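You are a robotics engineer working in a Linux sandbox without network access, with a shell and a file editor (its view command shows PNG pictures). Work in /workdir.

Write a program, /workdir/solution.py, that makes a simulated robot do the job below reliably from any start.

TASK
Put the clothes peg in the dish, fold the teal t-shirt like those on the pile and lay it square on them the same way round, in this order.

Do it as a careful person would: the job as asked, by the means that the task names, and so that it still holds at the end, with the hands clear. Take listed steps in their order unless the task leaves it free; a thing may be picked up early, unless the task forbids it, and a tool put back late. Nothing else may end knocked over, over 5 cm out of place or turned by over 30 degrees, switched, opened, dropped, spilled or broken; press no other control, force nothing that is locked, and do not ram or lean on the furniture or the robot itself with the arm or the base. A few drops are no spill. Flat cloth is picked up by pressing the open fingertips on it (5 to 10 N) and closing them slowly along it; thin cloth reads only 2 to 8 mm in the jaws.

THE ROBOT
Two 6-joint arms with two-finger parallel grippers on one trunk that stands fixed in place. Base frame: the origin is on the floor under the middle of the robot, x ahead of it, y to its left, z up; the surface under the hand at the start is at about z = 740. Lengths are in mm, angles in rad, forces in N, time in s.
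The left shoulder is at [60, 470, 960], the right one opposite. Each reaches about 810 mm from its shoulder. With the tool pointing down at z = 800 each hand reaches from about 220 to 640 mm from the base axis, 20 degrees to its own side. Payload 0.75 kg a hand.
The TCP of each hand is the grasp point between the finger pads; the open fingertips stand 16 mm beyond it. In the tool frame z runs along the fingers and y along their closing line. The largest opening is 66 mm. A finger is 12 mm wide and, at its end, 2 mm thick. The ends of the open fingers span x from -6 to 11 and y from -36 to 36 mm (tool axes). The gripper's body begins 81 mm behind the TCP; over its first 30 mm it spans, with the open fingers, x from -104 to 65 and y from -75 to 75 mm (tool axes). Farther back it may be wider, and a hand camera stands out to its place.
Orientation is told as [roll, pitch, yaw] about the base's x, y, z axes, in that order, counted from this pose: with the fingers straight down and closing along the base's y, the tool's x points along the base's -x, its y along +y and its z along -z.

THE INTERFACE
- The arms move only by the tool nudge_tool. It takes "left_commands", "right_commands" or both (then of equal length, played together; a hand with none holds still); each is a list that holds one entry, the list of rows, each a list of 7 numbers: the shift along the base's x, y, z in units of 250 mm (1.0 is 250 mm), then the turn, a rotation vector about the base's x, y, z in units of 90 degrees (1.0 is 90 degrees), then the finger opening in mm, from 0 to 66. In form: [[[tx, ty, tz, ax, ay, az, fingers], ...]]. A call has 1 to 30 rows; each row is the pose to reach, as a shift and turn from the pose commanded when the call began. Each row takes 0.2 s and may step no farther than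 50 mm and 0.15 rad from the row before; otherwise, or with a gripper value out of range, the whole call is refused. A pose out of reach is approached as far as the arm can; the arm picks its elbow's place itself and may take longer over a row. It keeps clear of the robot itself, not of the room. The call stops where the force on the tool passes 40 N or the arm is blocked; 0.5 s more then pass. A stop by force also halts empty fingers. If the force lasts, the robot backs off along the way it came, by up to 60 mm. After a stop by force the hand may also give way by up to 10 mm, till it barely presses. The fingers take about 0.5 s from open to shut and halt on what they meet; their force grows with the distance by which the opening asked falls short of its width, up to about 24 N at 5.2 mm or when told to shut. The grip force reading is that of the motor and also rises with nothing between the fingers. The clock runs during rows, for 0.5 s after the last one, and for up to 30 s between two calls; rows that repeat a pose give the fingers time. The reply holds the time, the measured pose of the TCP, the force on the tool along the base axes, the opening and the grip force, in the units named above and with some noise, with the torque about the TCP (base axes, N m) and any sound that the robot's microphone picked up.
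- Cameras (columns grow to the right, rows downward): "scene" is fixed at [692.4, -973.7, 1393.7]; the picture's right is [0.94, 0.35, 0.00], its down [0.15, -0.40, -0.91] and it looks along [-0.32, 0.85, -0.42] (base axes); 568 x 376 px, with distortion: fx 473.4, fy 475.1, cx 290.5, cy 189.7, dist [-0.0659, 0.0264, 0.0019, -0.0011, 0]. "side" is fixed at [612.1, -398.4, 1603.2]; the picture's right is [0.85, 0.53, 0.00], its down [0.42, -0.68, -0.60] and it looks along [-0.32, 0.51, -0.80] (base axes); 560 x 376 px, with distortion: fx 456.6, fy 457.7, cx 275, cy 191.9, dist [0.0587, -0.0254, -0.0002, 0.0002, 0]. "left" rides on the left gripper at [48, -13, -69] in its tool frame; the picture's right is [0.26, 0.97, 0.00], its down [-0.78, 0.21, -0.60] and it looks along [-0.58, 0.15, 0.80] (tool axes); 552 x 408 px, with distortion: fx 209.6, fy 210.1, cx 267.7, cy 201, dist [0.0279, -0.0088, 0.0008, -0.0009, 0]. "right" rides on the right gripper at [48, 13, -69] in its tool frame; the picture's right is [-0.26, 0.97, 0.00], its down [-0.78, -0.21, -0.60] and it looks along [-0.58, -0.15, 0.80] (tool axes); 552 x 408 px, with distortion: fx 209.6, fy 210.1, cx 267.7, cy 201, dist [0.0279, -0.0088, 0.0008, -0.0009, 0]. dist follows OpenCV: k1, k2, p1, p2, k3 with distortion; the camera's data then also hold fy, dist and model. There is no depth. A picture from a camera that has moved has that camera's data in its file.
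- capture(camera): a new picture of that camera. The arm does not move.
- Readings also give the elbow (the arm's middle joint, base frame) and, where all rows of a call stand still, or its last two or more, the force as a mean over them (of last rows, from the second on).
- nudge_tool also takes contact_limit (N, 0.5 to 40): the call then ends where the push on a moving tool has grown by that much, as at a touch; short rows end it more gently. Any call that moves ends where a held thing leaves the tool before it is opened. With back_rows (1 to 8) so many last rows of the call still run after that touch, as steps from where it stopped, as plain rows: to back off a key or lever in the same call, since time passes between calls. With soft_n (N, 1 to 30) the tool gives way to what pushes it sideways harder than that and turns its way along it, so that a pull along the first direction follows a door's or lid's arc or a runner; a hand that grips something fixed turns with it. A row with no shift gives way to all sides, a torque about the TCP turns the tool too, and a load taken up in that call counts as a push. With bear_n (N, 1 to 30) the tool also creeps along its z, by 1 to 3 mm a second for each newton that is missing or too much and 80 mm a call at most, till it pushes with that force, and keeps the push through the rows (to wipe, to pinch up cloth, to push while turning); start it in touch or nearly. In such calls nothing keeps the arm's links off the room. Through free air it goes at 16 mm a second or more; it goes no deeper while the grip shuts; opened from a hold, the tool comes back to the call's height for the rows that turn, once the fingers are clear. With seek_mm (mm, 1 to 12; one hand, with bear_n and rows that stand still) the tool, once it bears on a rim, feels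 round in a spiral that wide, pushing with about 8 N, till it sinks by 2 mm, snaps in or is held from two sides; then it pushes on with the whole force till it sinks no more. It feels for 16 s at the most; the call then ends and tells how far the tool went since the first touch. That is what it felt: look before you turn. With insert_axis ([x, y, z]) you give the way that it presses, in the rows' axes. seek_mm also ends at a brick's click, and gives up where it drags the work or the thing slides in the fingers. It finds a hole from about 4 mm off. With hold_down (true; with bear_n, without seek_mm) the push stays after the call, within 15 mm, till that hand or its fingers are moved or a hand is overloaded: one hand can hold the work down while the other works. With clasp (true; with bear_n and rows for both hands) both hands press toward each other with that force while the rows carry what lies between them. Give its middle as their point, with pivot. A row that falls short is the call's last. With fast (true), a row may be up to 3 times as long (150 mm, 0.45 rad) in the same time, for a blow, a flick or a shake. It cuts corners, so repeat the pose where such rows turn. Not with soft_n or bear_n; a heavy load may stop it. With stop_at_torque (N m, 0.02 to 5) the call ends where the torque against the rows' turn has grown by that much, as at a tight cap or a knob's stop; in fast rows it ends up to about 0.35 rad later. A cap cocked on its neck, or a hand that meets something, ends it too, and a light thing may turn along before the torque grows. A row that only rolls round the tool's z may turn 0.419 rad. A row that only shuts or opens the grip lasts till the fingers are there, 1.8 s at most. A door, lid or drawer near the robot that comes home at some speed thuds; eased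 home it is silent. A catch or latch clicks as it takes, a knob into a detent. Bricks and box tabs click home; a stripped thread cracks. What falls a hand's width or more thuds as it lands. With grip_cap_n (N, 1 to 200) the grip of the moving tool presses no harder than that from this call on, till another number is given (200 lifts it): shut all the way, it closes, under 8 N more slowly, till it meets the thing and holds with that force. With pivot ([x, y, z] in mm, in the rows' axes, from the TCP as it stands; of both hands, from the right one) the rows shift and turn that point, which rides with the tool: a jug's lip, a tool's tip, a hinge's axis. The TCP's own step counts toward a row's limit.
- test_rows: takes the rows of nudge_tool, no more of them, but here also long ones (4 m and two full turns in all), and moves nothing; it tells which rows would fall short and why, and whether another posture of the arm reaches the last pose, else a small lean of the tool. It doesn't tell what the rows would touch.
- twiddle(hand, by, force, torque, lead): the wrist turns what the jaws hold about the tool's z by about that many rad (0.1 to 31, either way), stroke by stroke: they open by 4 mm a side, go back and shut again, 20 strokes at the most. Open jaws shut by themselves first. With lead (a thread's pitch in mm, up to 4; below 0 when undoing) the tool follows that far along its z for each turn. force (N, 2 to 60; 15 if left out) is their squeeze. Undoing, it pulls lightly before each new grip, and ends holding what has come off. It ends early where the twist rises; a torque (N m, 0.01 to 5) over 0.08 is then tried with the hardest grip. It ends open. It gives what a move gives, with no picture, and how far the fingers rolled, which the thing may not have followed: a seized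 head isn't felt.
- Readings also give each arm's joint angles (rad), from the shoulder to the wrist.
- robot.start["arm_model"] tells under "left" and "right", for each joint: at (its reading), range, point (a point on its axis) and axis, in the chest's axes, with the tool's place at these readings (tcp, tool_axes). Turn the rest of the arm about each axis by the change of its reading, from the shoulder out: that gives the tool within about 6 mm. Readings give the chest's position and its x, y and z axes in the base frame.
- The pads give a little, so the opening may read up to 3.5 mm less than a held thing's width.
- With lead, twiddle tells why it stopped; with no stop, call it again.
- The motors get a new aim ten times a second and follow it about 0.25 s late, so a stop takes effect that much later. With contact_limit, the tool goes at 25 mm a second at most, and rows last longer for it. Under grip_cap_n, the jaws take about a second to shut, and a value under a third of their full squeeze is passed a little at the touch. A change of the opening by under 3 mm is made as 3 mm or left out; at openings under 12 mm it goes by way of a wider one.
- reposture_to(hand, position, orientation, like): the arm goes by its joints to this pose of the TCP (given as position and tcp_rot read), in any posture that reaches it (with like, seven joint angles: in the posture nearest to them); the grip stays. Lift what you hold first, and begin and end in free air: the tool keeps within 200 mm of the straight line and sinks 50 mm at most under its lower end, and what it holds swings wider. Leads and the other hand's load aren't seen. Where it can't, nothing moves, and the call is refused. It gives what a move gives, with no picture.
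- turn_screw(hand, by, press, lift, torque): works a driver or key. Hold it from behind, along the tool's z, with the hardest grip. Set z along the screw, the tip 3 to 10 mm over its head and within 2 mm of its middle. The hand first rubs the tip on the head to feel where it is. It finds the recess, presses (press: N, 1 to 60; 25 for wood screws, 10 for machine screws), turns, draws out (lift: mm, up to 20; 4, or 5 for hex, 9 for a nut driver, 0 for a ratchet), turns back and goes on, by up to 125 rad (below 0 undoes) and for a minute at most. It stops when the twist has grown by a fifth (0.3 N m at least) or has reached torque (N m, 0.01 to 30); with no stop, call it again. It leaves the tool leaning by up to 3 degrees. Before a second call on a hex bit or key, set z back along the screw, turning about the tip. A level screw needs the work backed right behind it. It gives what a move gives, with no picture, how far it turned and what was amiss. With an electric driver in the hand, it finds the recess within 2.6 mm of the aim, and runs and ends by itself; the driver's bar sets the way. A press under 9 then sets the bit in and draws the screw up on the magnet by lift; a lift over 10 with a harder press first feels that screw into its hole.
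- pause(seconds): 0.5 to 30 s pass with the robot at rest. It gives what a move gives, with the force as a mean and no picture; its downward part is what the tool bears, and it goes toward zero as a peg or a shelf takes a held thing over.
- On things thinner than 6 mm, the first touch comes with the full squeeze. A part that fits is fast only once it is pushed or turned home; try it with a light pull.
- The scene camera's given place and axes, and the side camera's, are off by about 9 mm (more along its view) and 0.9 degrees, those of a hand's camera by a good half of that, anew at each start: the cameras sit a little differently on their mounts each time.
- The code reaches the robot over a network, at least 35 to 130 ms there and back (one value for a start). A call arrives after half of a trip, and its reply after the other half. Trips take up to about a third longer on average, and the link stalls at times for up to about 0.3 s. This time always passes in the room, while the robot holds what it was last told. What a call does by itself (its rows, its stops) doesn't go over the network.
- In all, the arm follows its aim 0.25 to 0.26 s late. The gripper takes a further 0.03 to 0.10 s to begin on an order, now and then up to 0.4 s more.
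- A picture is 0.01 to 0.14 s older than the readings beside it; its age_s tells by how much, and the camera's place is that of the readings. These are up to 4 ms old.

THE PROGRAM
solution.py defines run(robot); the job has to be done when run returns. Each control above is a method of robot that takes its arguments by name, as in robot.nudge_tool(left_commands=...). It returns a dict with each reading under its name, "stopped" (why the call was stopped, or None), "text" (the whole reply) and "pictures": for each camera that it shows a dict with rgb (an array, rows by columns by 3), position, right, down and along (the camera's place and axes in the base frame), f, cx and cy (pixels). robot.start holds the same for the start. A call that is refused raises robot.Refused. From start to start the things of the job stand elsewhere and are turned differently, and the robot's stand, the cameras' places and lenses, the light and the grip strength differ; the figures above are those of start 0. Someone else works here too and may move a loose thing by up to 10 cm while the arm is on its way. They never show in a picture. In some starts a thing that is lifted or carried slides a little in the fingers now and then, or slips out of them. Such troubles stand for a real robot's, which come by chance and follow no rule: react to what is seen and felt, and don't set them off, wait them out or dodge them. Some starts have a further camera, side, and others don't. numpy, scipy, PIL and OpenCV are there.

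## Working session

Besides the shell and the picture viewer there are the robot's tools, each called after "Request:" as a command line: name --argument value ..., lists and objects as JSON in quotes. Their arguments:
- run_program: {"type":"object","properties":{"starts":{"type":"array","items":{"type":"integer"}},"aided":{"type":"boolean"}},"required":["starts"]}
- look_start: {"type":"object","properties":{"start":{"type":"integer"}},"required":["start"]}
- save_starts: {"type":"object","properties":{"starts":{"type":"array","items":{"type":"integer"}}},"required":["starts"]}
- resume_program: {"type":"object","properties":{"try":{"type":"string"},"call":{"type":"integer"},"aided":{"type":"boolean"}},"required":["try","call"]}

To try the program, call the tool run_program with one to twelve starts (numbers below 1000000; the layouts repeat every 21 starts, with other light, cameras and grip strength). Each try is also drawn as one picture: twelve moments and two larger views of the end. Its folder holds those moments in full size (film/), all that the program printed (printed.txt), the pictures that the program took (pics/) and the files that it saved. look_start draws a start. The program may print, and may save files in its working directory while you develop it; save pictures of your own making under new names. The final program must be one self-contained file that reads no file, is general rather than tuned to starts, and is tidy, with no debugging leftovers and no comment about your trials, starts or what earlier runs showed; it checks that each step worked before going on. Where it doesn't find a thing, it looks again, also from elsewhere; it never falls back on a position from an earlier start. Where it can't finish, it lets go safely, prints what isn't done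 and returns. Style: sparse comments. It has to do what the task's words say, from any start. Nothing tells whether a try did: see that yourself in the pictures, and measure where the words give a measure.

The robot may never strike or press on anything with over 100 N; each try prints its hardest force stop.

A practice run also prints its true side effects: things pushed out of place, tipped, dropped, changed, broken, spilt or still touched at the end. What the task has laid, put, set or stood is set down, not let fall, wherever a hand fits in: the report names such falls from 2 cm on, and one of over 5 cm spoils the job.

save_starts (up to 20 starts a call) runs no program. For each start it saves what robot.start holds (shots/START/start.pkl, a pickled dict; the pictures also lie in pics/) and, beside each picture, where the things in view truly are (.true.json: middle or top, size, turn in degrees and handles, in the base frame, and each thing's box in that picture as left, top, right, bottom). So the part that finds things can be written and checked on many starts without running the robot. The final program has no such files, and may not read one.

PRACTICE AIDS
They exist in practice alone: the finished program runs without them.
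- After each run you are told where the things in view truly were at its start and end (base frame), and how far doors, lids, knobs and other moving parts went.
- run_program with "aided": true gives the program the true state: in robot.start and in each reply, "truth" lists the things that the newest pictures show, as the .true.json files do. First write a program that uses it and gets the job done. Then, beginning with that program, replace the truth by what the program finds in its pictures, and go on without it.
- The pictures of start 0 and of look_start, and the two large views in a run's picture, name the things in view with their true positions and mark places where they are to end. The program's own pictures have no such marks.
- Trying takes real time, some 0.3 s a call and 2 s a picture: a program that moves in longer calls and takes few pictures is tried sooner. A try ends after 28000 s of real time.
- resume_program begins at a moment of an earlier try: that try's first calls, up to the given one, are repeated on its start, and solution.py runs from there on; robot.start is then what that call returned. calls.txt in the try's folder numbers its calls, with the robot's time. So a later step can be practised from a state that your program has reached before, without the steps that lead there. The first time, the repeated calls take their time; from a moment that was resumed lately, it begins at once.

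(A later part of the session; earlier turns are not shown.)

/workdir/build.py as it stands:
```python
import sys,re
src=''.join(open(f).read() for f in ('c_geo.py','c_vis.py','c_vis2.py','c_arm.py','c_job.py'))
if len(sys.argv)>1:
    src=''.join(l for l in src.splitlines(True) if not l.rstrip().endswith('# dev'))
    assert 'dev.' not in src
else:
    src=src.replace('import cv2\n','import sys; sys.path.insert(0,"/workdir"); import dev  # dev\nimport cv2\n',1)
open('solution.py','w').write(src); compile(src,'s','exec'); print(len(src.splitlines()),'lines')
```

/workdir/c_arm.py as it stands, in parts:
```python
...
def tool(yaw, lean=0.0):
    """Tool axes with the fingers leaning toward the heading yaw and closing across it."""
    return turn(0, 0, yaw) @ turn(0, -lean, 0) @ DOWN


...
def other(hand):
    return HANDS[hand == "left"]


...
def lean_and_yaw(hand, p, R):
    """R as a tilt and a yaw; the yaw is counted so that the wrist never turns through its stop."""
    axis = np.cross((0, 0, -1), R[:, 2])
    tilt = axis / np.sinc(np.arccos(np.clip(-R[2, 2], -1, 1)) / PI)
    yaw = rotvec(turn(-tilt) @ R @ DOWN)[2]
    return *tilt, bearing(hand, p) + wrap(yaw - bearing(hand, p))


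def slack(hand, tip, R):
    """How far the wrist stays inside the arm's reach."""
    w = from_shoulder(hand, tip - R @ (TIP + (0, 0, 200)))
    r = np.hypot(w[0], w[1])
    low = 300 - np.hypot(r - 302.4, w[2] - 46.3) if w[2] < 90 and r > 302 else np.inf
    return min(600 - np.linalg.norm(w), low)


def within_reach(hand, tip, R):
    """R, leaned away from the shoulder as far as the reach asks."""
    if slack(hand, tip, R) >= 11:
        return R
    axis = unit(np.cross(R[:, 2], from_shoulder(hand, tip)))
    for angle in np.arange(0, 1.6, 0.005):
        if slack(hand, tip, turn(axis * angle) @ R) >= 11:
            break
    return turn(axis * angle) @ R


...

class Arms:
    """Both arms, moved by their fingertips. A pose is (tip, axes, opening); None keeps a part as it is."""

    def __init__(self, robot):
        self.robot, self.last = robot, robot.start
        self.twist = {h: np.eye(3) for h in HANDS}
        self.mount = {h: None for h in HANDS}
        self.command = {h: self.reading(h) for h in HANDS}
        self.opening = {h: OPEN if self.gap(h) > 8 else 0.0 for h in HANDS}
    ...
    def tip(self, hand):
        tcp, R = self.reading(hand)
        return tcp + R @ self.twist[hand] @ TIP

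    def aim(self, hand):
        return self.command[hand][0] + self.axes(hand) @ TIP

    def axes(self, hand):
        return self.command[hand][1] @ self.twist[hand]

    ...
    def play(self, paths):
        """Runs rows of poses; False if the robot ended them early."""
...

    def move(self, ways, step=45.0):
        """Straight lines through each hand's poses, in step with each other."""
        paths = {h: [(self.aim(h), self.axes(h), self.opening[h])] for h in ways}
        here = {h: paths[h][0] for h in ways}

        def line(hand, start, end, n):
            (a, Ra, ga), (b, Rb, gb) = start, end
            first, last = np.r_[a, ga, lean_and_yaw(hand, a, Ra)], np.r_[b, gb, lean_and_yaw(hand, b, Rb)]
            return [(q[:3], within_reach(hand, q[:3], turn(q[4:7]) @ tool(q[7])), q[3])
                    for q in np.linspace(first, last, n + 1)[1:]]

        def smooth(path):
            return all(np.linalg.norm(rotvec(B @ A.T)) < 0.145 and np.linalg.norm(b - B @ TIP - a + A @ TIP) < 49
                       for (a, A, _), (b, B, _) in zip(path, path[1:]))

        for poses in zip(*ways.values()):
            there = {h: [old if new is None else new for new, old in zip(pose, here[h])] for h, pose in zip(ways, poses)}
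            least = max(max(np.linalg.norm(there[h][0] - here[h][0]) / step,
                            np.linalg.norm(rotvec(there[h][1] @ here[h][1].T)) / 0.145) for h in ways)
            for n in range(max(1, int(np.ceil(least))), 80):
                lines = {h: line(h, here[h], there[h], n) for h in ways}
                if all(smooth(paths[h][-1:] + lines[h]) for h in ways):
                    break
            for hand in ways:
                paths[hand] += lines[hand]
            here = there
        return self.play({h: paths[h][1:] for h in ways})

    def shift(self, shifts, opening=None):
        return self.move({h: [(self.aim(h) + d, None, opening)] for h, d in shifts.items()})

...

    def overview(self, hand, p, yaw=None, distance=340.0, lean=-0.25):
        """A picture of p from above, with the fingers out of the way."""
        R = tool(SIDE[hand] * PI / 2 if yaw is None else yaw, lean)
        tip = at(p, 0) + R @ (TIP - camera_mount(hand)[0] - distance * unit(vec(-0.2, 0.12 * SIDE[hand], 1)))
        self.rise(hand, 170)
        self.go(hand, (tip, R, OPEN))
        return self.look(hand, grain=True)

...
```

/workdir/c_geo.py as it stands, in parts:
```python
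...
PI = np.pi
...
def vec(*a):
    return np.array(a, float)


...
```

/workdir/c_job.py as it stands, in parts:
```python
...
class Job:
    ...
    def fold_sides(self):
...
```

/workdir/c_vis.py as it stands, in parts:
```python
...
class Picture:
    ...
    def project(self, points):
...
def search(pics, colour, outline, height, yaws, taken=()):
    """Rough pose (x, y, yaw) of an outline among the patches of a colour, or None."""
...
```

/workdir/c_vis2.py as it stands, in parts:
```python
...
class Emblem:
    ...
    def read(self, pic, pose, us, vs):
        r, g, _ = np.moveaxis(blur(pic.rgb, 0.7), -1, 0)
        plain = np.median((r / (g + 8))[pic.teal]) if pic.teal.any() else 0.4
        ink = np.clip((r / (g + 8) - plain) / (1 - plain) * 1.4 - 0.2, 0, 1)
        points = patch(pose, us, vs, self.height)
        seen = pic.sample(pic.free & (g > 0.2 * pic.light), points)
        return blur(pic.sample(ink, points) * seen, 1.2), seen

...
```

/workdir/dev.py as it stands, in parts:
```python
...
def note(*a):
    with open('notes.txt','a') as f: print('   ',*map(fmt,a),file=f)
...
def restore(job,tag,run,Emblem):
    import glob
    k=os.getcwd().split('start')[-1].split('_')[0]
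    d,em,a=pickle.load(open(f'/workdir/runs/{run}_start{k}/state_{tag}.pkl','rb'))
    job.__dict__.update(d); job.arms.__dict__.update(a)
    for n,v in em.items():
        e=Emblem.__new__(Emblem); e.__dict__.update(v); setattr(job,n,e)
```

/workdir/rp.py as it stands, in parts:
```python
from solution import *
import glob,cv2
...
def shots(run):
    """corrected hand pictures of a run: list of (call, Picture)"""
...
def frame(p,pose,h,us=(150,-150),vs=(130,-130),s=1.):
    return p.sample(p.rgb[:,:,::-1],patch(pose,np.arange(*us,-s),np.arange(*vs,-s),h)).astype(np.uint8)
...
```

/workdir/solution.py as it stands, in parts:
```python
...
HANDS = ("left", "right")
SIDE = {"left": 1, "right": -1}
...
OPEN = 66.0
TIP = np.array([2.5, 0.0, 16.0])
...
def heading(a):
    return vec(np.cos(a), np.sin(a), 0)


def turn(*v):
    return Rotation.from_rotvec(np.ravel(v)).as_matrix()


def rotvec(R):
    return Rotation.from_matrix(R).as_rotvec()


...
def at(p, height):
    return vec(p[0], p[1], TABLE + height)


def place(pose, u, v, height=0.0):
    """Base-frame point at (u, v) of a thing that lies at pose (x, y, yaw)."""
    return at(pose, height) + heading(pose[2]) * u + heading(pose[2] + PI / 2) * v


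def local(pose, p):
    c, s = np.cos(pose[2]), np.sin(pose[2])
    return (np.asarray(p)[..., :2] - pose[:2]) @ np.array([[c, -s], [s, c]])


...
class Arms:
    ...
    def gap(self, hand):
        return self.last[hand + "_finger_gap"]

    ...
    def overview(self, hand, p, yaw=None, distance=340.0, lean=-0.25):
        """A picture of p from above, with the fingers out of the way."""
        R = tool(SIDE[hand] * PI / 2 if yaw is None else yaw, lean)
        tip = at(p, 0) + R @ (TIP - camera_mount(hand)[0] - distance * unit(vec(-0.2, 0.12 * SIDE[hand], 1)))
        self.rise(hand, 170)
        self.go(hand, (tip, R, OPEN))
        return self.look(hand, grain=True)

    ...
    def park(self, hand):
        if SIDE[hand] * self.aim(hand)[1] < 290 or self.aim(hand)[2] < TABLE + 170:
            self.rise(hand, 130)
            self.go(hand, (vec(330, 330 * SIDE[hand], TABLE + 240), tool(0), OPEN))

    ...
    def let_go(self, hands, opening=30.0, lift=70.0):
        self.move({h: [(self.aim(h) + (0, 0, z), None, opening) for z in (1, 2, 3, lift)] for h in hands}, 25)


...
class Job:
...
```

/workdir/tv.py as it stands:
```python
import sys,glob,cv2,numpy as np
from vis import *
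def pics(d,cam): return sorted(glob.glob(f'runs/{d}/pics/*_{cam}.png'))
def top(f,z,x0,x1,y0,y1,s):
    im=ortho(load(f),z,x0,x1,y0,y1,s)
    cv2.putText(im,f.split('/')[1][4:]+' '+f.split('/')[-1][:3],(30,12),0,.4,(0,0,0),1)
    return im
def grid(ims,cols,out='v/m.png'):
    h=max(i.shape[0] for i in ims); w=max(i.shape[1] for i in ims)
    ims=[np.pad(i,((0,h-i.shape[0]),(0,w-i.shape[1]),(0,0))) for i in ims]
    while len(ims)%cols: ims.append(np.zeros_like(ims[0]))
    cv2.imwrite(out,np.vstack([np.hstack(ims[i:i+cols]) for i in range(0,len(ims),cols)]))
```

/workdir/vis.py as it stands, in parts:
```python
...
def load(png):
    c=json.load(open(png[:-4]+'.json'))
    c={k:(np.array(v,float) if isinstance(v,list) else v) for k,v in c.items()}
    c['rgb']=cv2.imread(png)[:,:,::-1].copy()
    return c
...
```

Request:
run_program --starts '[0,25,43,65]' --aided true

```text
start 0: the program ran to its end; ended at 174 s after 102 calls; force stops 0; side effects: class pile was pushed out of place; picture: runs/011_start0/film.png
truly, at the start (base frame, mm): clothes peg middle [393.0, -178.0, 748.0], turned 162.0 degrees; class dish top [545.0, 460.0, 745.0], turned -90.0 degrees; teal t-shirt middle [468.0, 90.0, 742.0], its own corners (two of the hem, then the upper outer ends) [[237.0, 257.0, 742.0], [237.0, -76.0, 742.0], [583.0, -162.0, 743.0], [583.0, 342.0, 743.0]], the middle of its top edge [671.0, 90.0, 742.0], 100% lying open; folded teal t-shirt middle [361.0, 442.0, 771.0], turned -84.0 degrees; folded teal t-shirt middle [361.0, 448.0, 750.0], turned -87.0 degrees; dish middle [545.0, 460.0, 755.0], turned -90.0 degrees; napkin middle [440.0, -330.0, 755.0], its own corners [[436.0, -238.0, 741.0], [396.0, -324.0, 741.0], [435.0,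 -487.0, 741.0], [569.0, -301.0, 741.0]], 31% lying open; flavour card middle [255.0, -410.0, 773.0], turned -90.0 degrees
truly, at the end (base frame, mm): clothes peg middle [537.0, 453.0, 753.0], turned 89.0 degrees; class dish top [542.0, 460.0, 745.0], turned -89.0 degrees; teal t-shirt middle [348.0, 135.0, 781.0], its own corners (two of the hem, then the upper outer ends) [[467.0, 112.0, 742.0], [394.0, 54.0, 742.0], [399.0, 137.0, 800.0], [467.0, 210.0, 741.0]], the middle of its top edge [402.0, 74.0, 759.0], 26% lying open; folded teal t-shirt middle [321.0, 219.0, 771.0], turned -92.0 degrees; folded teal t-shirt middle [327.0, 244.0, 750.0], turned -94.0 degrees; flavour card middle [255.0, -410.0, 773.0], turned -90.0 degrees; napkin middle [440.0, -330.0, 755.0], its own corners [[436.0, -238.0, 741.0], [396.0, -324.0, 741.0], [435.0, -487.0, 741.0], [569.0, -301.0, 741.0]], 31% lying open; iced petit four middle [277.0, -530.0, 764.0], turned -96.0 degrees; dish middle [542.0, 460.0, 755.0], turned -89.0 degrees; iced petit four middle [277.0, -607.0, 763.0], turned -92.0 degrees; sample plate middle [277.0, -645.0, 743.0], turned -90.0 degrees; iced petit four middle [277.0, -684.0, 763.0], turned -86.0 degrees
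truly, parts that move: door lever turns from 0 (shut) to 40 (open) degrees: -0 at the start, -0 to -0 on the way, -0 at the end

start 25: the program ran to its end; ended at 175 s after 102 calls; force stops 0; side effects: class pile was pushed out of place; picture: runs/011_start25/film.png
truly, at the start (base frame, mm): clothes peg middle [334.0, -112.0, 748.0], turned 7.0 degrees; class dish top [545.0, 460.0, 745.0], turned -90.0 degrees; teal t-shirt middle [468.0, 90.0, 742.0], its own corners (two of the hem, then the upper outer ends) [[237.0, 257.0, 742.0], [237.0, -76.0, 742.0], [583.0, -162.0, 743.0], [583.0, 342.0, 743.0]], the middle of its top edge [671.0, 90.0, 742.0], 100% lying open; folded teal t-shirt middle [363.0, 433.0, 771.0], turned -85.0 degrees; folded teal t-shirt middle [364.0, 439.0, 750.0], turned -88.0 degrees; dish middle [545.0, 460.0, 755.0], turned -90.0 degrees; napkin middle [440.0, -330.0, 755.0], its own corners [[436.0, -238.0, 741.0], [396.0, -324.0, 741.0], [435.0, -487.0, 741.0], [569.0, -301.0, 741.0]], 31% lying open; door lever middle [39.0, 672.0, 1021.0], turned to -0.0 degrees (shut 0.0, open 40.0)
truly, at the end (base frame, mm): clothes peg middle [531.0, 445.0, 753.0], turned -86.0 degrees; class dish top [538.0, 461.0, 745.0], turned -87.0 degrees; teal t-shirt middle [322.0, 203.0, 794.0], its own corners (two of the hem, then the upper outer ends) [[422.0, 280.0, 788.0], [425.0, 115.0, 788.0], [381.0, 243.0, 787.0], [379.0, 186.0, 798.0]], the middle of its top edge [427.0, 216.0, 783.0], 30% lying open; folded teal t-shirt middle [331.0, 203.0, 771.0], turned -90.0 degrees; folded teal t-shirt middle [336.0, 222.0, 750.0], turned -93.0 degrees; flavour card middle [255.0, -410.0, 773.0], turned -90.0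 degrees; napkin middle [440.0, -330.0, 755.0], its own corners [[436.0, -238.0, 741.0], [396.0, -324.0, 741.0], [435.0, -487.0, 741.0], [569.0, -301.0, 741.0]], 31% lying open; iced petit four middle [277.0, -530.0, 764.0], turned -96.0 degrees; dish middle [538.0, 461.0, 755.0], turned -87.0 degrees; iced petit four middle [277.0, -607.0, 763.0], turned -92.0 degrees; sample plate middle [277.0, -645.0, 743.0], turned -90.0 degrees; iced petit four middle [277.0, -684.0, 763.0], turned -86.0 degrees
truly, parts that move: door lever turns from 0 (shut) to 40 (open) degrees: -0 at the start, -0 to -0 on the way, -0 at the end

start 43: the program ran to its end; ended at 142 s after 87 calls; force stops 0; side effects: class pile was pushed out of place; picture: runs/011_start43/film.png
truly, at the start (base frame, mm): clothes peg middle [304.0, -147.0, 748.0], turned 124.0 degrees; class dish top [495.0, 460.0, 745.0], turned -90.0 degrees; teal t-shirt middle [418.0, 90.0, 742.0], its own corners (two of the hem, then the upper outer ends) [[187.0, 257.0, 742.0], [187.0, -76.0, 742.0], [533.0, -162.0, 743.0], [533.0, 342.0, 743.0]], the middle of its top edge [621.0, 90.0, 742.0], 100% lying open; folded teal t-shirt middle [309.0, 442.0, 771.0], turned -86.0 degrees; folded teal t-shirt middle [310.0, 447.0, 750.0], turned -89.0 degrees; dish middle [495.0, 460.0, 755.0], turned -90.0 degrees
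truly, at the end (base frame, mm): clothes peg middle [491.0, 451.0, 753.0], turned 88.0 degrees; class dish top [496.0, 460.0, 745.0], turned -89.0 degrees; teal t-shirt middle [303.0, 215.0, 790.0], its own corners (two of the hem, then the upper outer ends) [[407.0, 304.0, 784.0], [397.0, 109.0, 742.0], [382.0, 222.0, 787.0], [339.0, 176.0, 791.0]], the middle of its top edge [402.0, 222.0, 788.0], 31% lying open; folded teal t-shirt middle [303.0, 220.0, 771.0], turned -97.0 degrees; folded teal t-shirt middle [305.0, 244.0, 750.0], turned -97.0 degrees; napkin middle [390.0, -330.0, 755.0], its own corners [[386.0, -238.0, 741.0], [346.0, -324.0, 741.0], [385.0, -487.0, 741.0], [519.0, -301.0, 741.0]], 31% lying open; flavour card middle [205.0, -410.0, 773.0], turned -90.0 degrees; iced petit four middle [227.0, -530.0, 764.0], turned -96.0 degrees; dish middle [496.0, 460.0, 755.0], turned -89.0 degrees; iced petit four middle [227.0, -607.0, 763.0], turned -92.0 degrees; sample plate middle [227.0, -645.0, 743.0], turned -90.0 degrees; iced petit four middle [227.0, -684.0, 763.0], turned -86.0 degrees
truly, parts that move: door lever turns from 0 (shut) to 40 (open) degrees: -0 at the start, -0 to -0 on the way, -0 at the end

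start 65: the program ran to its end; ended at 170 s after 90 calls; force stops 1, the hardest at 40 N; side effects: class pile was pushed out of place; class tee is still touched; picture: runs/011_start65/film.png
truly, at the start (base frame, mm): clothes peg middle [289.0, -187.0, 748.0], turned 62.0 degrees; class dish top [545.0, 560.0, 745.0], turned -90.0 degrees; teal t-shirt middle [468.0, 190.0, 742.0], its own corners (two of the hem, then the upper outer ends) [[237.0, 356.0, 742.0], [237.0, 23.0, 742.0], [583.0, -63.0, 743.0], [583.0, 442.0, 743.0]], the middle of its top edge [671.0, 190.0, 742.0], 100% lying open; folded teal t-shirt middle [354.0, 548.0, 771.0], turned -87.0 degrees; napkin middle [440.0, -230.0, 755.0], its own corners [[436.0, -138.0, 741.0], [396.0, -224.0, 741.0], [434.0, -387.0, 741.0], [569.0, -201.0, 741.0]], 31% lying open; folded teal t-shirt middle [354.0, 553.0, 750.0], turned -90.0 degrees; flavour card middle [255.0, -310.0, 773.0], turned -90.0 degrees; dish middle [545.0, 560.0, 755.0], turned -90.0 degrees
truly, at the end (base frame, mm): clothes peg middle [529.0, 550.0, 753.0], turned 85.0 degrees; class dish top [537.0, 559.0, 745.0], turned -93.0 degrees; teal t-shirt middle [514.0, 222.0, 910.0], its own corners (two of the hem, then the upper outer ends) [[473.0, 318.0, 784.0], [513.0, 191.0, 796.0], [507.0, 220.0, 845.0], [528.0, 209.0, 850.0]], the middle of its top edge [528.0, 231.0, 819.0], 11% lying open; folded teal t-shirt middle [377.0, 284.0, 771.0], turned -66.0 degrees; folded teal t-shirt middle [378.0, 329.0, 750.0], turned -62.0 degrees; dish middle [537.0, 559.0, 755.0], turned -93.0 degrees
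truly, parts that move: door lever turns from 0 (shut) to 40 (open) degrees: -0 at the start, -0 to -0 on the way, -0 at the end
Not done: row 21 steps farther than a row can; nothing moved
```

```bash
cd /workdir; for s in 0 25 43 65; do echo == $s; grep -v "^\[[0-9]*\] pic\|^    look\|TRUE.*pile" runs/011_start$s/notes.txt | grep "^    \|OUT\|stopped" | grep -v "TRUE \(near\|hang\|mid\|down\)\|File\|\^\^\|peg\|shirt at" | cut -c1-190; done; python3 -c "
from rp import *
ims=[]
for s in (0,25,43,65):
    d=f'runs/011_start{s}/'
    for t in ('hang','mid','down','laid'):
        try: c=Picture(load(d+f'snap_{t}_scene.png'))
        except Exception: ims.append(np.zeros((200,300,3),np.uint8)); continue
        x,y=c.project(vec(370,220,870)).astype(int)
        ims.append(cv2.resize(np.pad(c.rgb[:,:,::-1],((100,100),(100,100),(0,0)))[y+30:y+170,x+0:x+200],None,fx=1.5,fy=1.5,interpolation=cv2.INTER_CUBIC))
grid(ims,4)
"
```

```text
== 0
    survey [218,90,-0.00] [347,450,0.10] [526,462,1.60] [385,-183,6.0]
    dish [526,462,-1.54] [538,444,-1.54] [542,451,-1.59]
    shirt [226,96,-0.03]
    pinched left:[626,185,740] right:[296,-35,740] []
    pinched right:[282,36,740] []
    span 356
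    strip [226,-15,0.20] [225,-8.5,0.17] 0.97
    edges [[97,91,89,91,None],[85,79,77,73,70]]
    TRUE strip shirt [[227,28,742],[236,-16,742],[540,125,741],[583,-7.0,745]] neck [652,65,742] top 768
    pile [347,450,0.10] [361,442,0.12]
    landing left [331,240,0.00] [325,217,0.01] 0.99
    landing right [331,240,0.00] [329,212,-0.08] 0.99
    middle left [455,18,740] 0.11 0.95 96
    middle right [453,48,740] 0.09 0.95 94
    pinched left:[450,95,740] right:[461,-26,740] []
    uv left:[3.3,76] right:[0.94,-76]
    SAVED pinched after call 87
[89] settle<lay_on_pile t=156 |l 489,311,982 lag=0,0,0 F=-0,-0,-1 gap=0.0 |r 497,116,989 lag=0,0,0 F=-9,-10,-3 gap=4.9 stopped in row 1 (left hand): the held thing left the tool; the command
    pile [331,240,0.00] [314,238,-0.04]
    TRUE laid shirt [[467,112,742],[394,54,742],[399,137,800],[467,210,741]] neck [402,74,759] top 814
== 25
    survey [230,96,-0.00] [359,438,0.10] [544,462,1.60] [334,-112,3.3]
    dish [544,462,-1.54] [538,456,-1.54] [535,460,-1.55]
    shirt [231,89,-0.01]
    pinched left:[639,181,740] right:[295,-28,740] []
    pinched right:[267,63,740] []
    span 365
    strip [226,-15,0.20] [221,-38,0.20] 0.98
    edges [[101,97,94,94,None],[73,73,71,67,66]]
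    TRUE strip shirt [[221,13,742],[222,-38,742],[518,101,741],[578,-12,746]] neck [643,56,742] top 769
    pile [359,438,0.10] [360,435,0.09]
    landing left [330,218,0.00] [331,213,0.01] 0.98
    landing right [330,218,0.00] [334,202,-0.00] 0.99
    middle left [435,8.6,740] 0.12 0.94 92
    middle right [430,18,740] 0.17 0.99 83
    pinched left:[427,79,740] right:[438,-43,740] []
    uv left:[1.42,67] right:[-2.7,-66]
    SAVED pinched after call 87
    pile [330,218,0.00] [331,218,0.05]
    TRUE laid shirt [[422,280,788],[425,115,788],[381,243,787],[379,186,798]] neck [427,216,783] top 815
== 43
    survey [188,102,-0.00] [305,444,-0.00] [490,456,1.60] [309,-137,5.3]
    dish [490,456,-1.54] [496,450,-1.64] [497,453,-1.59]
    shirt [187,89,0.01]
    pinched left:[586,180,740] right:[241,-19,740] []
    pinched right:[256,66,740] []
    span 367
    strip [226,-15,0.20] [232,-38,0.29] 0.98
    edges [[104,98,90,87,154],[None,None,None,None,None]]
    TRUE strip shirt [[221,11,742],[233,-43,742],[532,135,741],[576,0.00,745]] neck [643,84,742] top 763
    pile [305,444,-0.00] [319,442,0.08]
    landing left [328,236,0.00] [308,213,-0.05] 0.99
    landing right [328,236,0.00] [303,236,-0.09] 0.98
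    middle left [455,7.3,740] 0.24 0.98 100
    middle right [448,41,740] 0.23 0.98 88
    pinched left:[437,83,740] right:[459,-26,740] []
    uv left:[1.57,72] right:[-4.2,-74]
    SAVED pinched after call 72
[79] settle<lay_on_pile t=130 |l 221,289,801 lag=-4,0,-6 F=2,-2,3 gap=5.9 |r 207,165,797 lag=-11,9,8 F=3,2,1 gap=3.2 right hand OUT: row 1 (row 1: the arm would meet the robot's body; short 
    pile [328,236,0.00] [311,236,-0.03]
    TRUE laid shirt [[407,304,784],[397,109,742],[382,222,787],[339,176,791]] neck [402,222,788] top 814
== 65
    survey [236,192,-0.00] [347,552,-0.00] [538,570,1.20] [280,-198,4.2]
    dish [538,570,-1.94] [544,540,-1.54] None
    dish [544,540,-1.54] [538,552,-1.54] [537,550,-1.58]
    shirt [230,193,-0.03]
    pinched left:[632,272,740] right:[297,63,740] []
    pinched right:[267,60,740] []
    span 362
    strip [226,-15,0.20] [225,-1.31,0.23] 0.98
    edges [[96,88,77,73,None],[89,91,95,93,None]]
    TRUE strip shirt [[214,32,742],[247,-20,742],[568,115,741],[567,-14,745]] neck [644,92,742] top 765
    pile [347,552,-0.00] [363,527,0.08]
[70] push_pile<bring_pile t=118 |l 355,552,758 lag=0,0,0 F=-4,-3,4 gap=66.0 stopped in row 10 (left hand): the force on the tool passed its limit at 40 N (the readings are from after the sto
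    landing left [333,262,0.00] [383,270,0.15] 0.88
    landing right [333,262,0.00] [379,260,0.06] 0.86
    middle left [460,33,740] 0.21 0.93 88
    middle right [450,65,740] 0.18 0.95 112
    pinched left:[450,99,740] right:[468,-23,740] []
    uv left:[3.9,79] right:[1.43,-78]
    SAVED pinched after call 87
    Traceback (most recent call last):
    job.lay_on_pile()
    arms.move({h: [(at(held[h], 120), None, None), (at(held[h], 240), None, None),
                   (at(0.7 * held[h] + 0.3 * over(h, 160, 0), 270), None, None),
                   (over(h, 160, 270), across(h, landing[h]), None)] for h in HANDS}, 35)
    return self.play({h: paths[h][1:] for h in ways})
    self.last = self.robot.nudge_tool(**commands)
```

View /workdir/v/m.png

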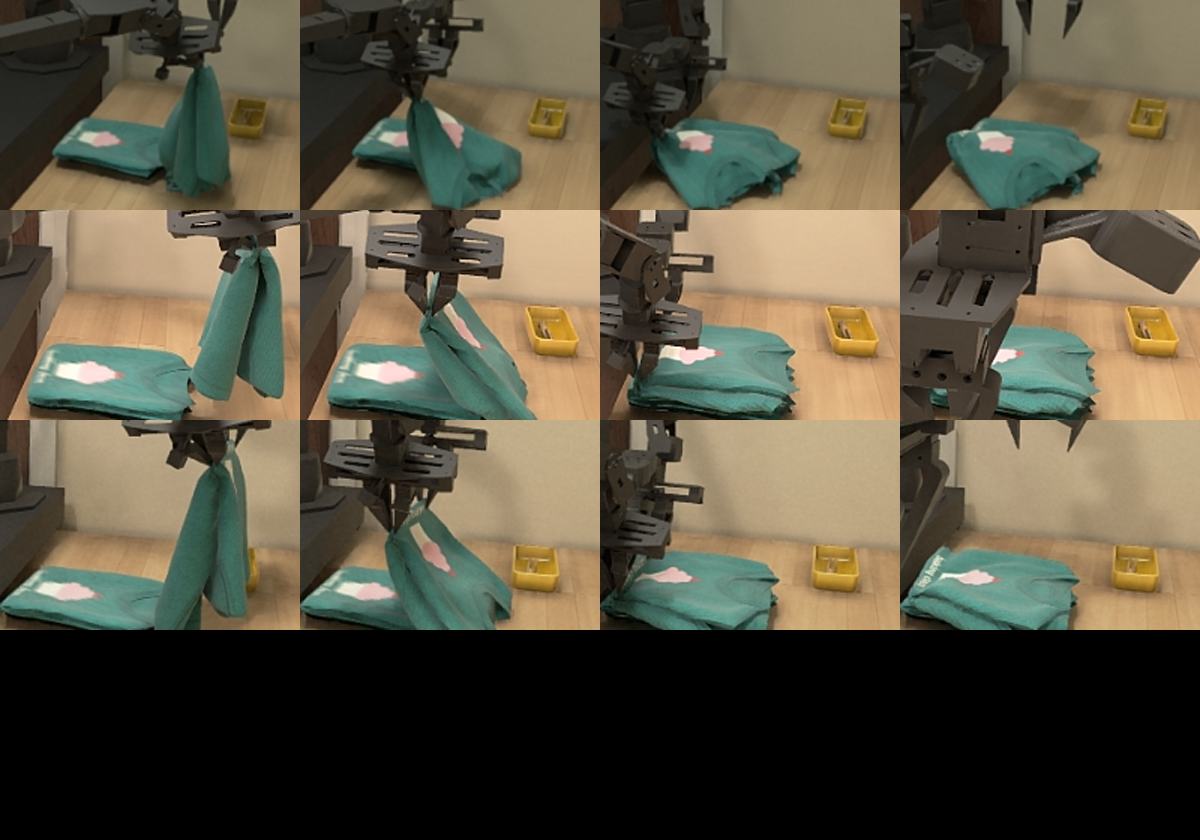

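```bash
cd /workdir && for s in 0 25 43 65; do echo == $s; grep "push_pile\|TRUE near pile" runs/011_start$s/notes.txt | grep -v "pic l"| cut -c1-110; done; grep -A22 "middle right" runs/011_start0/notes.txt | grep "^\[" | cut -c1-150;  python3 -c "
from rp import *
ims=[[],[],[]]
for s in (0,25,43,65):
    S=[p for p in shots(f'011_start{s}') if p.hand=='left']
    L=open(f'runs/011_start{s}/notes.txt').read()
    n=int(re.search(r'\[(\d+)\] pic left overview<fold_sides[^\n]*\n    strip',L)[1])
    i=[p.n for p in S].index(n)
    ims[0].append(frame(S[i],vec(438,28,.2+PI/2),4,(150,-150),(250,-250),1.5))
    ims[1].append(cv2.resize(S[i+2].rgb[:,:,::-1],(334,247)))
    ims[2].append(frame(S[-1],vec(325,220,0),55,(160,-150),(190,-190),1.15))
grid(sum(ims,[]),4)
"
```

```text
== 0
[66] push_pile<bring_pile t=113 |l 349,559,815 lag=-2,4,-5 F=2,-0,2 gap=65.7
[68] push_pile<bring_pile t=114 |l 349,560,774 lag=-2,2,-4 F=1,-1,2 gap=65.7
[69] settle<push_pile t=115 |l 348,563,765 lag=-3,2,-4 F=1,0,3 gap=65.7
[70] push_pile<bring_pile t=118 |l 330,352,750 lag=1,-14,-6 F=-2,12,18 gap=65.7
[71] push_pile<bring_pile t=119 |l 328,365,888 lag=3,-0,2 F=0,-1,-3 gap=65.7
    TRUE near pile [327,244,750] -4.0
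    TRUE near pile [321,219,771] -2.0
== 25
[66] push_pile<bring_pile t=115 |l 349,554,815 lag=-1,3,-5 F=2,-1,2 gap=66.0
[68] push_pile<bring_pile t=116 |l 349,554,775 lag=-0,3,-5 F=2,-0,1 gap=66.0
[69] settle<push_pile t=116 |l 349,557,764 lag=-0,3,-4 F=-0,-1,3 gap=66.0
[70] push_pile<bring_pile t=120 |l 328,324,749 lag=1,-8,-3 F=-4,6,8 gap=66.0
[71] push_pile<bring_pile t=121 |l 325,344,885 lag=5,-1,5 F=0,-0,-2 gap=66.0
    TRUE near pile [331,204,771] 0.00
    TRUE near pile [336,222,750] -3.0
== 43
[51] push_pile<bring_pile t=92 |l 310,560,815 lag=-0,3,-5 F=1,-1,2 gap=65.9
[53] push_pile<bring_pile t=93 |l 311,561,775 lag=-1,3,-5 F=1,-0,2 gap=65.9
[54] settle<push_pile t=94 |l 310,563,765 lag=-1,4,-5 F=1,-1,3 gap=65.9
[55] push_pile<bring_pile t=97 |l 327,349,750 lag=1,-15,-5 F=-4,13,20 gap=65.9
[56] push_pile<bring_pile t=99 |l 323,360,886 lag=5,1,4 F=0,0,-4 gap=65.9
    TRUE near pile [305,244,750] -7.0
    TRUE near pile [304,220,771] -7.0
== 65
[66] push_pile<bring_pile t=114 |l 354,645,813 lag=-1,4,-3 F=1,0,3 gap=66.0
[68] push_pile<bring_pile t=115 |l 352,646,775 lag=0,3,-5 F=1,1,5 gap=66.0
[69] settle<push_pile t=116 |l 353,649,766 lag=-0,2,-6 F=-4,-3,11 gap=65.5
[70] push_pile<bring_pile t=118 |l 355,552,758 lag=0,0,0 F=-4,-3,4 gap=66.0 stopped in row 10 (left hand): the
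[71] push_pile<bring_pile t=120 |l 334,393,880 lag=-2,-6,10 F=-0,-0,-4 gap=66.0
    TRUE near pile [378,329,750] 28
    TRUE near pile [377,284,771] 24
[83] pinch<take_cloth t=133 |l 448,96,761 lag=-0,-6,1 F=-1,2,2 gap=47.9 |r 459,-28,763 lag=1,6,-1 F=-3,-3,2 gap=47.9
[84] press<pinch t=134 |l 449,96,748 lag=-2,-7,-2 F=-4,4,7 gap=47.9 |r 460,-27,750 lag=0,5,-7 F=-3,-4,7 gap=47.9
[85] press<pinch t=135 |l 450,95,748 lag=-3,-5,-7 F=-6,8,12 gap=47.9 |r 461,-26,750 lag=-1,4,-11 F=-7,-8,10 gap=47.9
[86] pinch<take_cloth t=149 |l 453,93,747 lag=-6,-3,-7 F=-1,4,11 gap=8.0 |r 466,-26,750 lag=-6,4,-12 F=-0,-3,8 gap=5.3
[87] pinch<take_cloth t=151 |l 444,97,772 lag=3,-8,17 F=1,-1,-4 gap=7.2 |r 458,-31,774 lag=2,9,15 F=5,2,-5 gap=5.3
[88] lay_on_pile t=154 |l 486,281,1002 lag=1,15,8 F=8,-8,2 gap=7.2 |r 472,131,1009 lag=11,-7,1 F=0,4,2 gap=4.9
[89] settle<lay_on_pile t=156 |l 489,311,982 lag=0,0,0 F=-0,-0,-1 gap=0.0 |r 497,116,989 lag=0,0,0 F=-9,-10,-3 gap=4.9 stopped in row 1 (left hand): t
[91] lay_on_pile t=158 |l 346,294,893 lag=1,-1,-3 F=5,-2,-1 gap=0.0 |r 347,134,899 lag=-3,1,-9 F=-2,-3,1 gap=4.6
[93] lay_on_pile t=161 |l 236,293,811 lag=-2,-1,-9 F=0,0,3 gap=0.0 |r 238,136,800 lag=-6,7,2 F=5,9,-2 gap=4.6
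[94] settle<lay_on_pile t=162 |l 236,292,800 lag=-2,-1,-10 F=1,0,3 gap=0.0 |r 230,142,805 lag=-4,8,-3 F=0,-7,-1 gap=4.6Traceback (most recent call last):
  File "<string>", line 7, in <module>
    n=int(re.search(r'\[(\d+)\] pic left overview<fold_sides[^\n]*\n    strip',L)[1])
          ~~~~~~~~~~~~~~~~~~~~~~~~~~~~~~~~~~~~~~~~~~~~~~~~~~~~~~~~~~~~~~~~~~~~~~~^^^
TypeError: 'NoneType' object is not subscriptable
```

View /workdir/v/m.png

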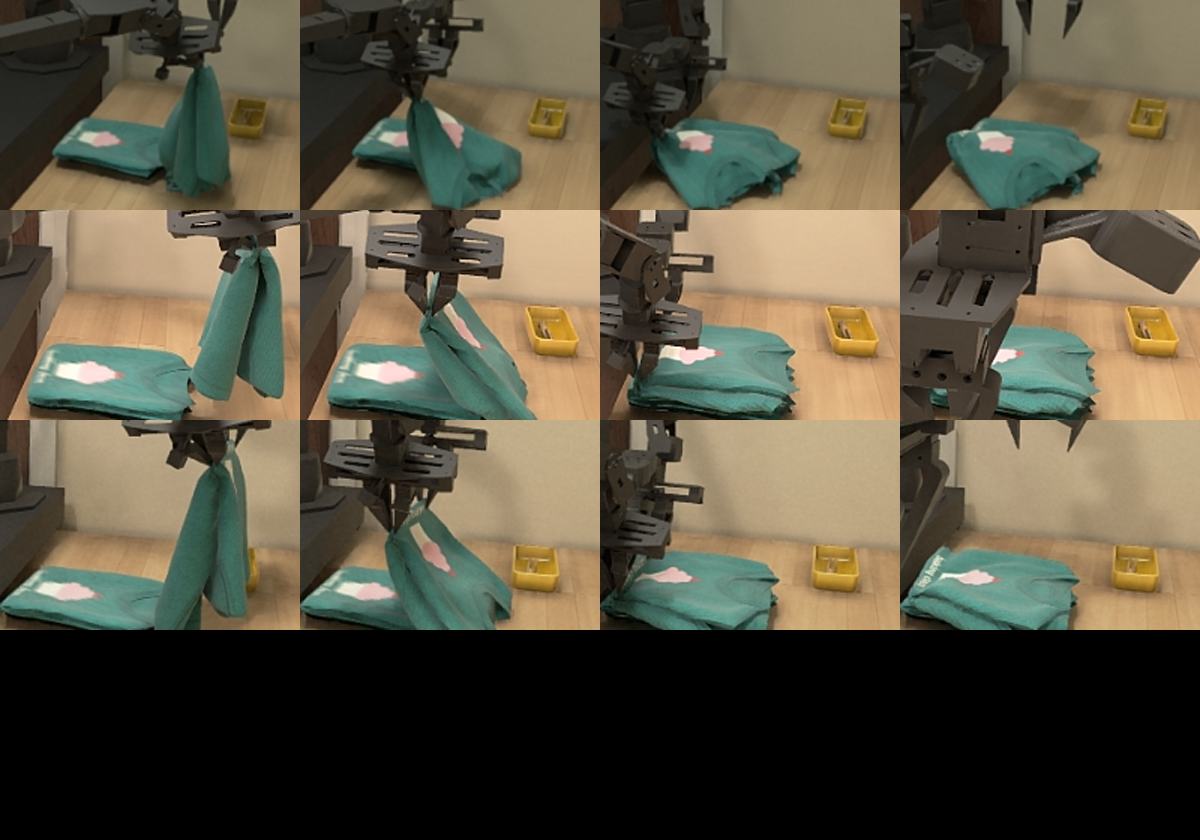

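```bash
cd /workdir && rm -f v/m.png; grep "to pile\|push" runs/007_start31/notes.txt | head -2 | cut -c1-100; cat >> rp.py <<'E'
def named(run,tag):
    """pictures taken just before a note that begins with tag"""
    S={p.n:p for p in shots(run)}; out=[]; n=None
    for l in open(f'runs/{run}/notes.txt'):
        m=re.match(r'\[(\d+)\] pic',l)
        if m: n=int(m[1])
        if l.strip().startswith(tag): out.append(S[n])
    return out
E
python3 -c "
from rp import *
ims=[[],[]]
for s in (0,25,43,65):
    r=f'011_start{s}'
    ims[0].append(frame(named(r,'strip')[0],vec(438,28,.2+PI/2),4,(150,-150),(250,-250),1.5))
    ims[1].append(frame(named(r,'pile')[-1],vec(325,220,0) if s<60 else vec(354,548,0),55,(160,-150),(190,-190),1.15))
grid(sum(ims,[]),4)
"
```

```text
[23] to pile t=42.2 r=332 |l 351,604,786 lag=-3,2,-6 F=2,0,2 gap=66.1
[26] push t=46.8 r=342 |l 325,353,749 lag=2,-9,-4 F=-4,7,8 gap=66.1
```

View /workdir/v/m.png

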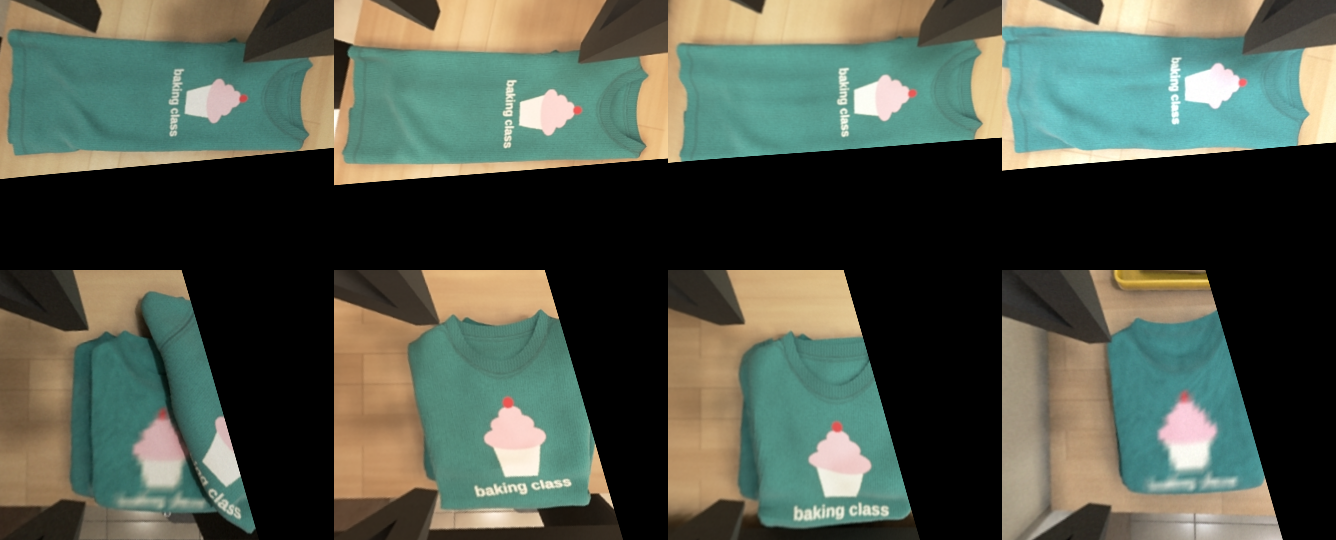

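```bash
cd /workdir && python3 - <<'E'
def sub(f,a,b):
    s=open(f).read(); assert a in s,(f,a); open(f,'w').write(s.replace(a,b,1))
s=open('c_arm.py').read()
a=s.index('    def move(self'); b=s.index('    def shift(self')
s=s[:a]+'''    def move(self, ways, step=45.0):
        """Straight lines through each hand's poses, in step with each other."""
        paths = {h: [(self.aim(h), self.axes(h), self.opening[h])] for h in ways}
        here = {h: paths[h][0] for h in ways}
        for poses in zip(*ways.values()):
            there = {h: [old if new is None else new for new, old in zip(pose, here[h])] for h, pose in zip(ways, poses)}
            ends = {h: [np.r_[p, g, lean_and_yaw(h, p, R)] for p, R, g in (here[h], there[h])] for h in ways}
            n = int(max(max(np.linalg.norm(b[:3] - a[:3]) / step, np.linalg.norm(b[4:] - a[4:]) / 0.14)
                        for a, b in ends.values())) + 1
            for f in np.arange(1, n + 1) / n:
                row = {h: a + (b - a) * f for h, (a, b) in ends.items()}
                row = {h: (q[:3], within_reach(h, q[:3], turn(q[4:7]) @ tool(q[7])), q[3]) for h, q in row.items()}
                parts = max(rows_needed(paths[h][-1], row[h]) for h in ways)
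                for h in ways:
                    paths[h] += [between(paths[h][-1], row[h], k / parts) for k in range(1, parts + 1)]
            here = there
        return self.play({h: paths[h][1:] for h in ways})

'''+s[b:]
s=s.replace('''class Arms:''','''def rows_needed(start, end):
    (a, A, _), (b, B, _) = start, end
    return int(max(np.linalg.norm(rotvec(B @ A.T)) / 0.147, np.linalg.norm(b - B @ TIP - a + A @ TIP) / 49)) + 1


def between(start, end, f):
    (a, A, ga), (b, B, gb) = start, end
    return a + (b - a) * f, turn(rotvec(B @ A.T) * f) @ A, ga + (gb - ga) * f


class Arms:''')
s=s.replace('''    for angle in np.arange(0, 1.6, 0.005):
        if slack(hand, tip, turn(axis * angle) @ R) >= 11:
            break
''','''    for angle in np.arange(0, 1.6, 0.005):
        if not slack(hand, tip, turn(axis * angle) @ R) < min(11, slack(hand, tip, turn(axis * (angle + 0.05)) @ R)):
            break
''')
s=s.replace('distance=340.0, lean=-0.25):','distance=340.0, lean=-0.25, ahead=0.3):').replace('vec(-0.2, 0.12 * SIDE[hand], 1)','vec(-ahead, 0.05 * SIDE[hand], 1)')
open('c_arm.py','w').write(s)
E
python3 build.py && cp solution.py base.py && cat > x1.py <<'E'
import sys; sys.path.insert(0,'/workdir')
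from base import *
def corners(robot,arms,tag,yaw):
    r=robot.capture(camera='side'); t=next(t for t in r['truth'] if t['name']=='teal t-shirt')
    m=(arms.tip('left')+arms.tip('right'))/2; pose=vec(*m[:2],yaw)
    cv2.imwrite(f'snap_{tag}.png',r['pictures']['side']['rgb'][:,:,::-1])
    dev.note(tag,[[*local(pose,vec(*c)),c[2]-740] for c in t['own_corners'][:2]+[t['neck']]])
def run(robot):
    job=Job(robot); dev.restore(job,'pinched','011',Emblem); arms=job.arms; held=job.held
    yaw=job.strip[2]
    corners(robot,arms,'0',yaw)
    for z in (120,180,210,235,280):
        arms.move({h:[(at(held[h],z),None,None)] for h in HANDS},48)
        corners(robot,arms,f'z{z}',yaw)
    for i in range(2):
        robot.pause(seconds=1); corners(robot,arms,f'w{i}',yaw)
    d=heading(yaw+PI/2)
    for s in (-15,-30):
        arms.move({h:[(at(held[h],280)+SIDE[h]*s*d,None,None)]*3 for h in HANDS},48); corners(robot,arms,f's{s}',yaw)
    arms.move({h:[(at(held[h],280),None,None)]*3 for h in HANDS},48); corners(robot,arms,'back',yaw)
    for l in (.8,1.1):
        arms.move({h:[(None,tool(yaw-SIDE[h]*PI/2,l),None)]*2 for h in HANDS},48); corners(robot,arms,f'lean{l}',yaw)
E
cp x1.py solution.py
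```

```text
951 lines
```

Request:
resume_program --try "011_start43" --call 72 --aided true

```text
start 43: the program ran to its end; ended at 136 s after 25 calls; force stops 0; side effects: class pile was pushed out of place; class tee is still touched; picture: runs/012_start43/film.png
truly, at the start (base frame, mm): clothes peg middle [304.0, -147.0, 748.0], turned 124.0 degrees; class dish top [495.0, 460.0, 745.0], turned -90.0 degrees; teal t-shirt middle [418.0, 90.0, 742.0], its own corners (two of the hem, then the upper outer ends) [[187.0, 257.0, 742.0], [187.0, -76.0, 742.0], [533.0, -162.0, 743.0], [533.0, 342.0, 743.0]], the middle of its top edge [621.0, 90.0, 742.0], 100% lying open; folded teal t-shirt middle [309.0, 442.0, 771.0], turned -86.0 degrees; folded teal t-shirt middle [310.0, 447.0, 750.0], turned -89.0 degrees; dish middle [495.0, 460.0, 755.0], turned -90.0 degrees
truly, at the end (base frame, mm): clothes peg middle [491.0, 451.0, 753.0], turned 88.0 degrees; class dish top [496.0, 460.0, 745.0], turned -89.0 degrees; teal t-shirt middle [442.0, 19.0, 919.0], its own corners (two of the hem, then the upper outer ends) [[431.0, 54.0, 805.0], [426.0, -62.0, 788.0], [410.0, 24.0, 840.0], [459.0, 2.0, 883.0]], the middle of its top edge [422.0, 25.0, 828.0], 10% lying open; folded teal t-shirt middle [304.0, 220.0, 771.0], turned -97.0 degrees; folded teal t-shirt middle [305.0, 244.0, 750.0], turned -97.0 degrees; napkin middle [390.0, -330.0, 755.0], its own corners [[386.0, -238.0, 741.0], [346.0, -324.0, 741.0], [385.0, -487.0, 741.0], [519.0, -301.0, 741.0]], 31% lying open
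truly, parts that move: door lever turns from 0 (shut) to 40 (open) degrees: -0 at the start, -0 to -0 on the way, -0 at the end
```

```bash
cd /workdir && rm -f v/m.png; grep "^    " runs/012_start43/notes.txt; python3 -c "
from rp import *
d='runs/012_start43/'
c=Picture(load('runs/011_start43/snap_hang_scene.png'))
ims=[]
for t in ('z120','z180','z210','z235','z280','w1','s-30','lean1.1'):
    im=cv2.imread(d+f'snap_{t}.png'); ims.append(im)
import os
f=[f for f in glob.glob(d+'pics/*side.png')][0]; c=Picture(load(f)); x,y=c.project(vec(440,30,850)).astype(int)
grid([cv2.resize(np.pad(i,((100,100),(100,100),(0,0)))[y+10:y+190,x+10:x+190],None,fx=1.7,fy=1.7,interpolation=cv2.INTER_CUBIC) for i in ims],4)
"
```

```text
    0 [[-196,56,2.0],[-209,-10,2.0],[184,-6.5,2.0]]
    z120 [[-156,57,2.0],[-168,-4.1,2.0],[144,-11,2.0]]
    z180 [[-92,45,2.0],[-106,-6.8,2.0],[84,-4.0,2.0]]
    z210 [[-55,49,1.00],[-65,-43,2.0],[24,-1.87,2.0]]
    z235 [[10,68,6.0],[-33,-116,7.0],[17,-14,30]]
    z280 [[5.3,66,55],[-34,-104,46],[26,-5.7,75]]
    w0 [[2.4,67,56],[-36,-104,47],[19,-4.7,75]]
    w1 [[2.4,67,56],[-38,-104,47],[19,-4.7,75]]
    s-15 [[-1.91,69,64],[-42,-99,45],[17,6.8,78]]
    s-30 [[-2.7,67,70],[-42,-97,51],[15,5.5,84]]
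    back [[2.7,67,56],[-34,-103,40],[23,0.87,72]]
    lean0.8 [[-13,27,60],[-39,-87,56],[-16,-16,86]]
    lean1.1 [[-8.3,31,65],[-49,-79,48],[-25,4.5,88]]
```

View /workdir/v/m.png

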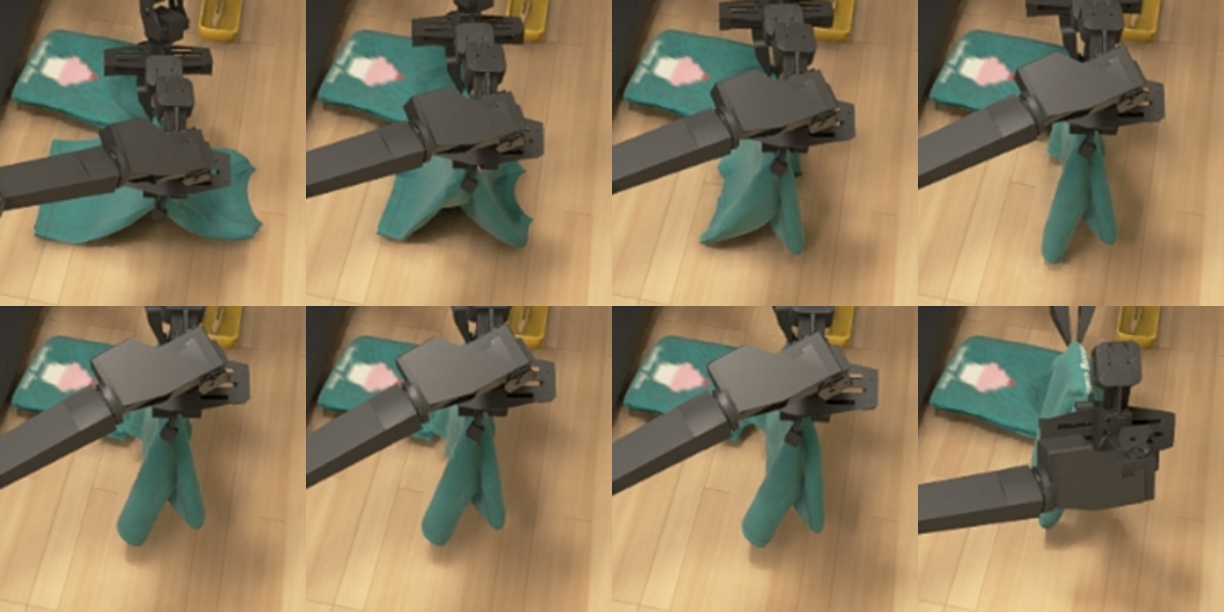

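```bash
cd /workdir && cat > x1.py <<'E'
import sys,os; sys.path.insert(0,'/workdir')
from base import *
def corners(robot,arms,tag,pose=None,yaw=0):
    r=robot.capture(camera='side'); t=next(t for t in r['truth'] if t['name']=='teal t-shirt')
    if pose is None: pose=vec(*((arms.tip('left')+arms.tip('right'))/2)[:2],yaw)
    cv2.imwrite(f'snap_{tag}.png',r['pictures']['side']['rgb'][:,:,::-1])
    dev.note(tag,[[*local(pose,vec(*c)),c[2]-740] for c in t['own_corners'][:2]+[t['neck']]],t['top_z'],[arms.gap(h) for h in HANDS])
    return r['truth']
def run(robot):
    k=int(os.getcwd().split('/')[-1][:3])-13
    L,R,T=[(.9,1.0,0),(1.0,1.3,0),(.9,1.0,8)][k%3]
    job=Job(robot); dev.restore(job,'pinched','011',Emblem); arms=job.arms; held=job.held
    yaw=job.strip[2]; lean={'left':L,'right':R}; end={'left':.4,'right':.6}
    pile=(job.landing['left']+job.landing['right'])/2
    half=np.linalg.norm(held['left']-held['right'])/2+T
    def over(h,u,z,f=0): return place(pile,u+job.uv[h][0],SIDE[h]*half,z),tool(pile[2]-SIDE[h]*PI/2,lean[h]*(1-f)+end[h]*f),None
    d=heading(yaw+PI/2)*T
    arms.move({h:[(at(held[h],90),None,None),(at(held[h],180)+SIDE[h]*d,tool(yaw-SIDE[h]*PI/2,lean[h]),None),(at(held[h],260)+SIDE[h]*d,None,None)] for h in HANDS},40)
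    corners(robot,arms,'up',yaw=yaw)
    arms.move({h:[(at(.5*held[h]+.5*over(h,175,0)[0],260),None,None),over(h,160,255),over(h,150,215)] for h in HANDS},40)
    corners(robot,arms,'hang',yaw=pile[2])
    arms.move({h:[over(h,110,205),over(h,20,150)] for h in HANDS},25)
    corners(robot,arms,'mid',yaw=pile[2])
    arms.move({h:[over(h,-45,100,.5),over(h,-85,62,1)] for h in HANDS},25)
    arms.let_go(HANDS)
    arms.move({h: [(place(pile, 0, SIDE[h] * 200, 200), None, OPEN)] for h in HANDS})
    arms.park('right'); arms.overview('left',pile,ahead=.42)
    T=robot.capture(camera='side')['truth']; p=max([t for t in T if t['name'].startswith('folded')],key=lambda t:t['centre'][2])
    pose=vec(*p['centre'][:2],np.radians(p['yaw']+90))
    corners(robot,arms,'laid',pose)
E
cp x1.py solution.py; sed -i 's/^from solution import/from base import/' rp.py
```

```text
(no output)
```

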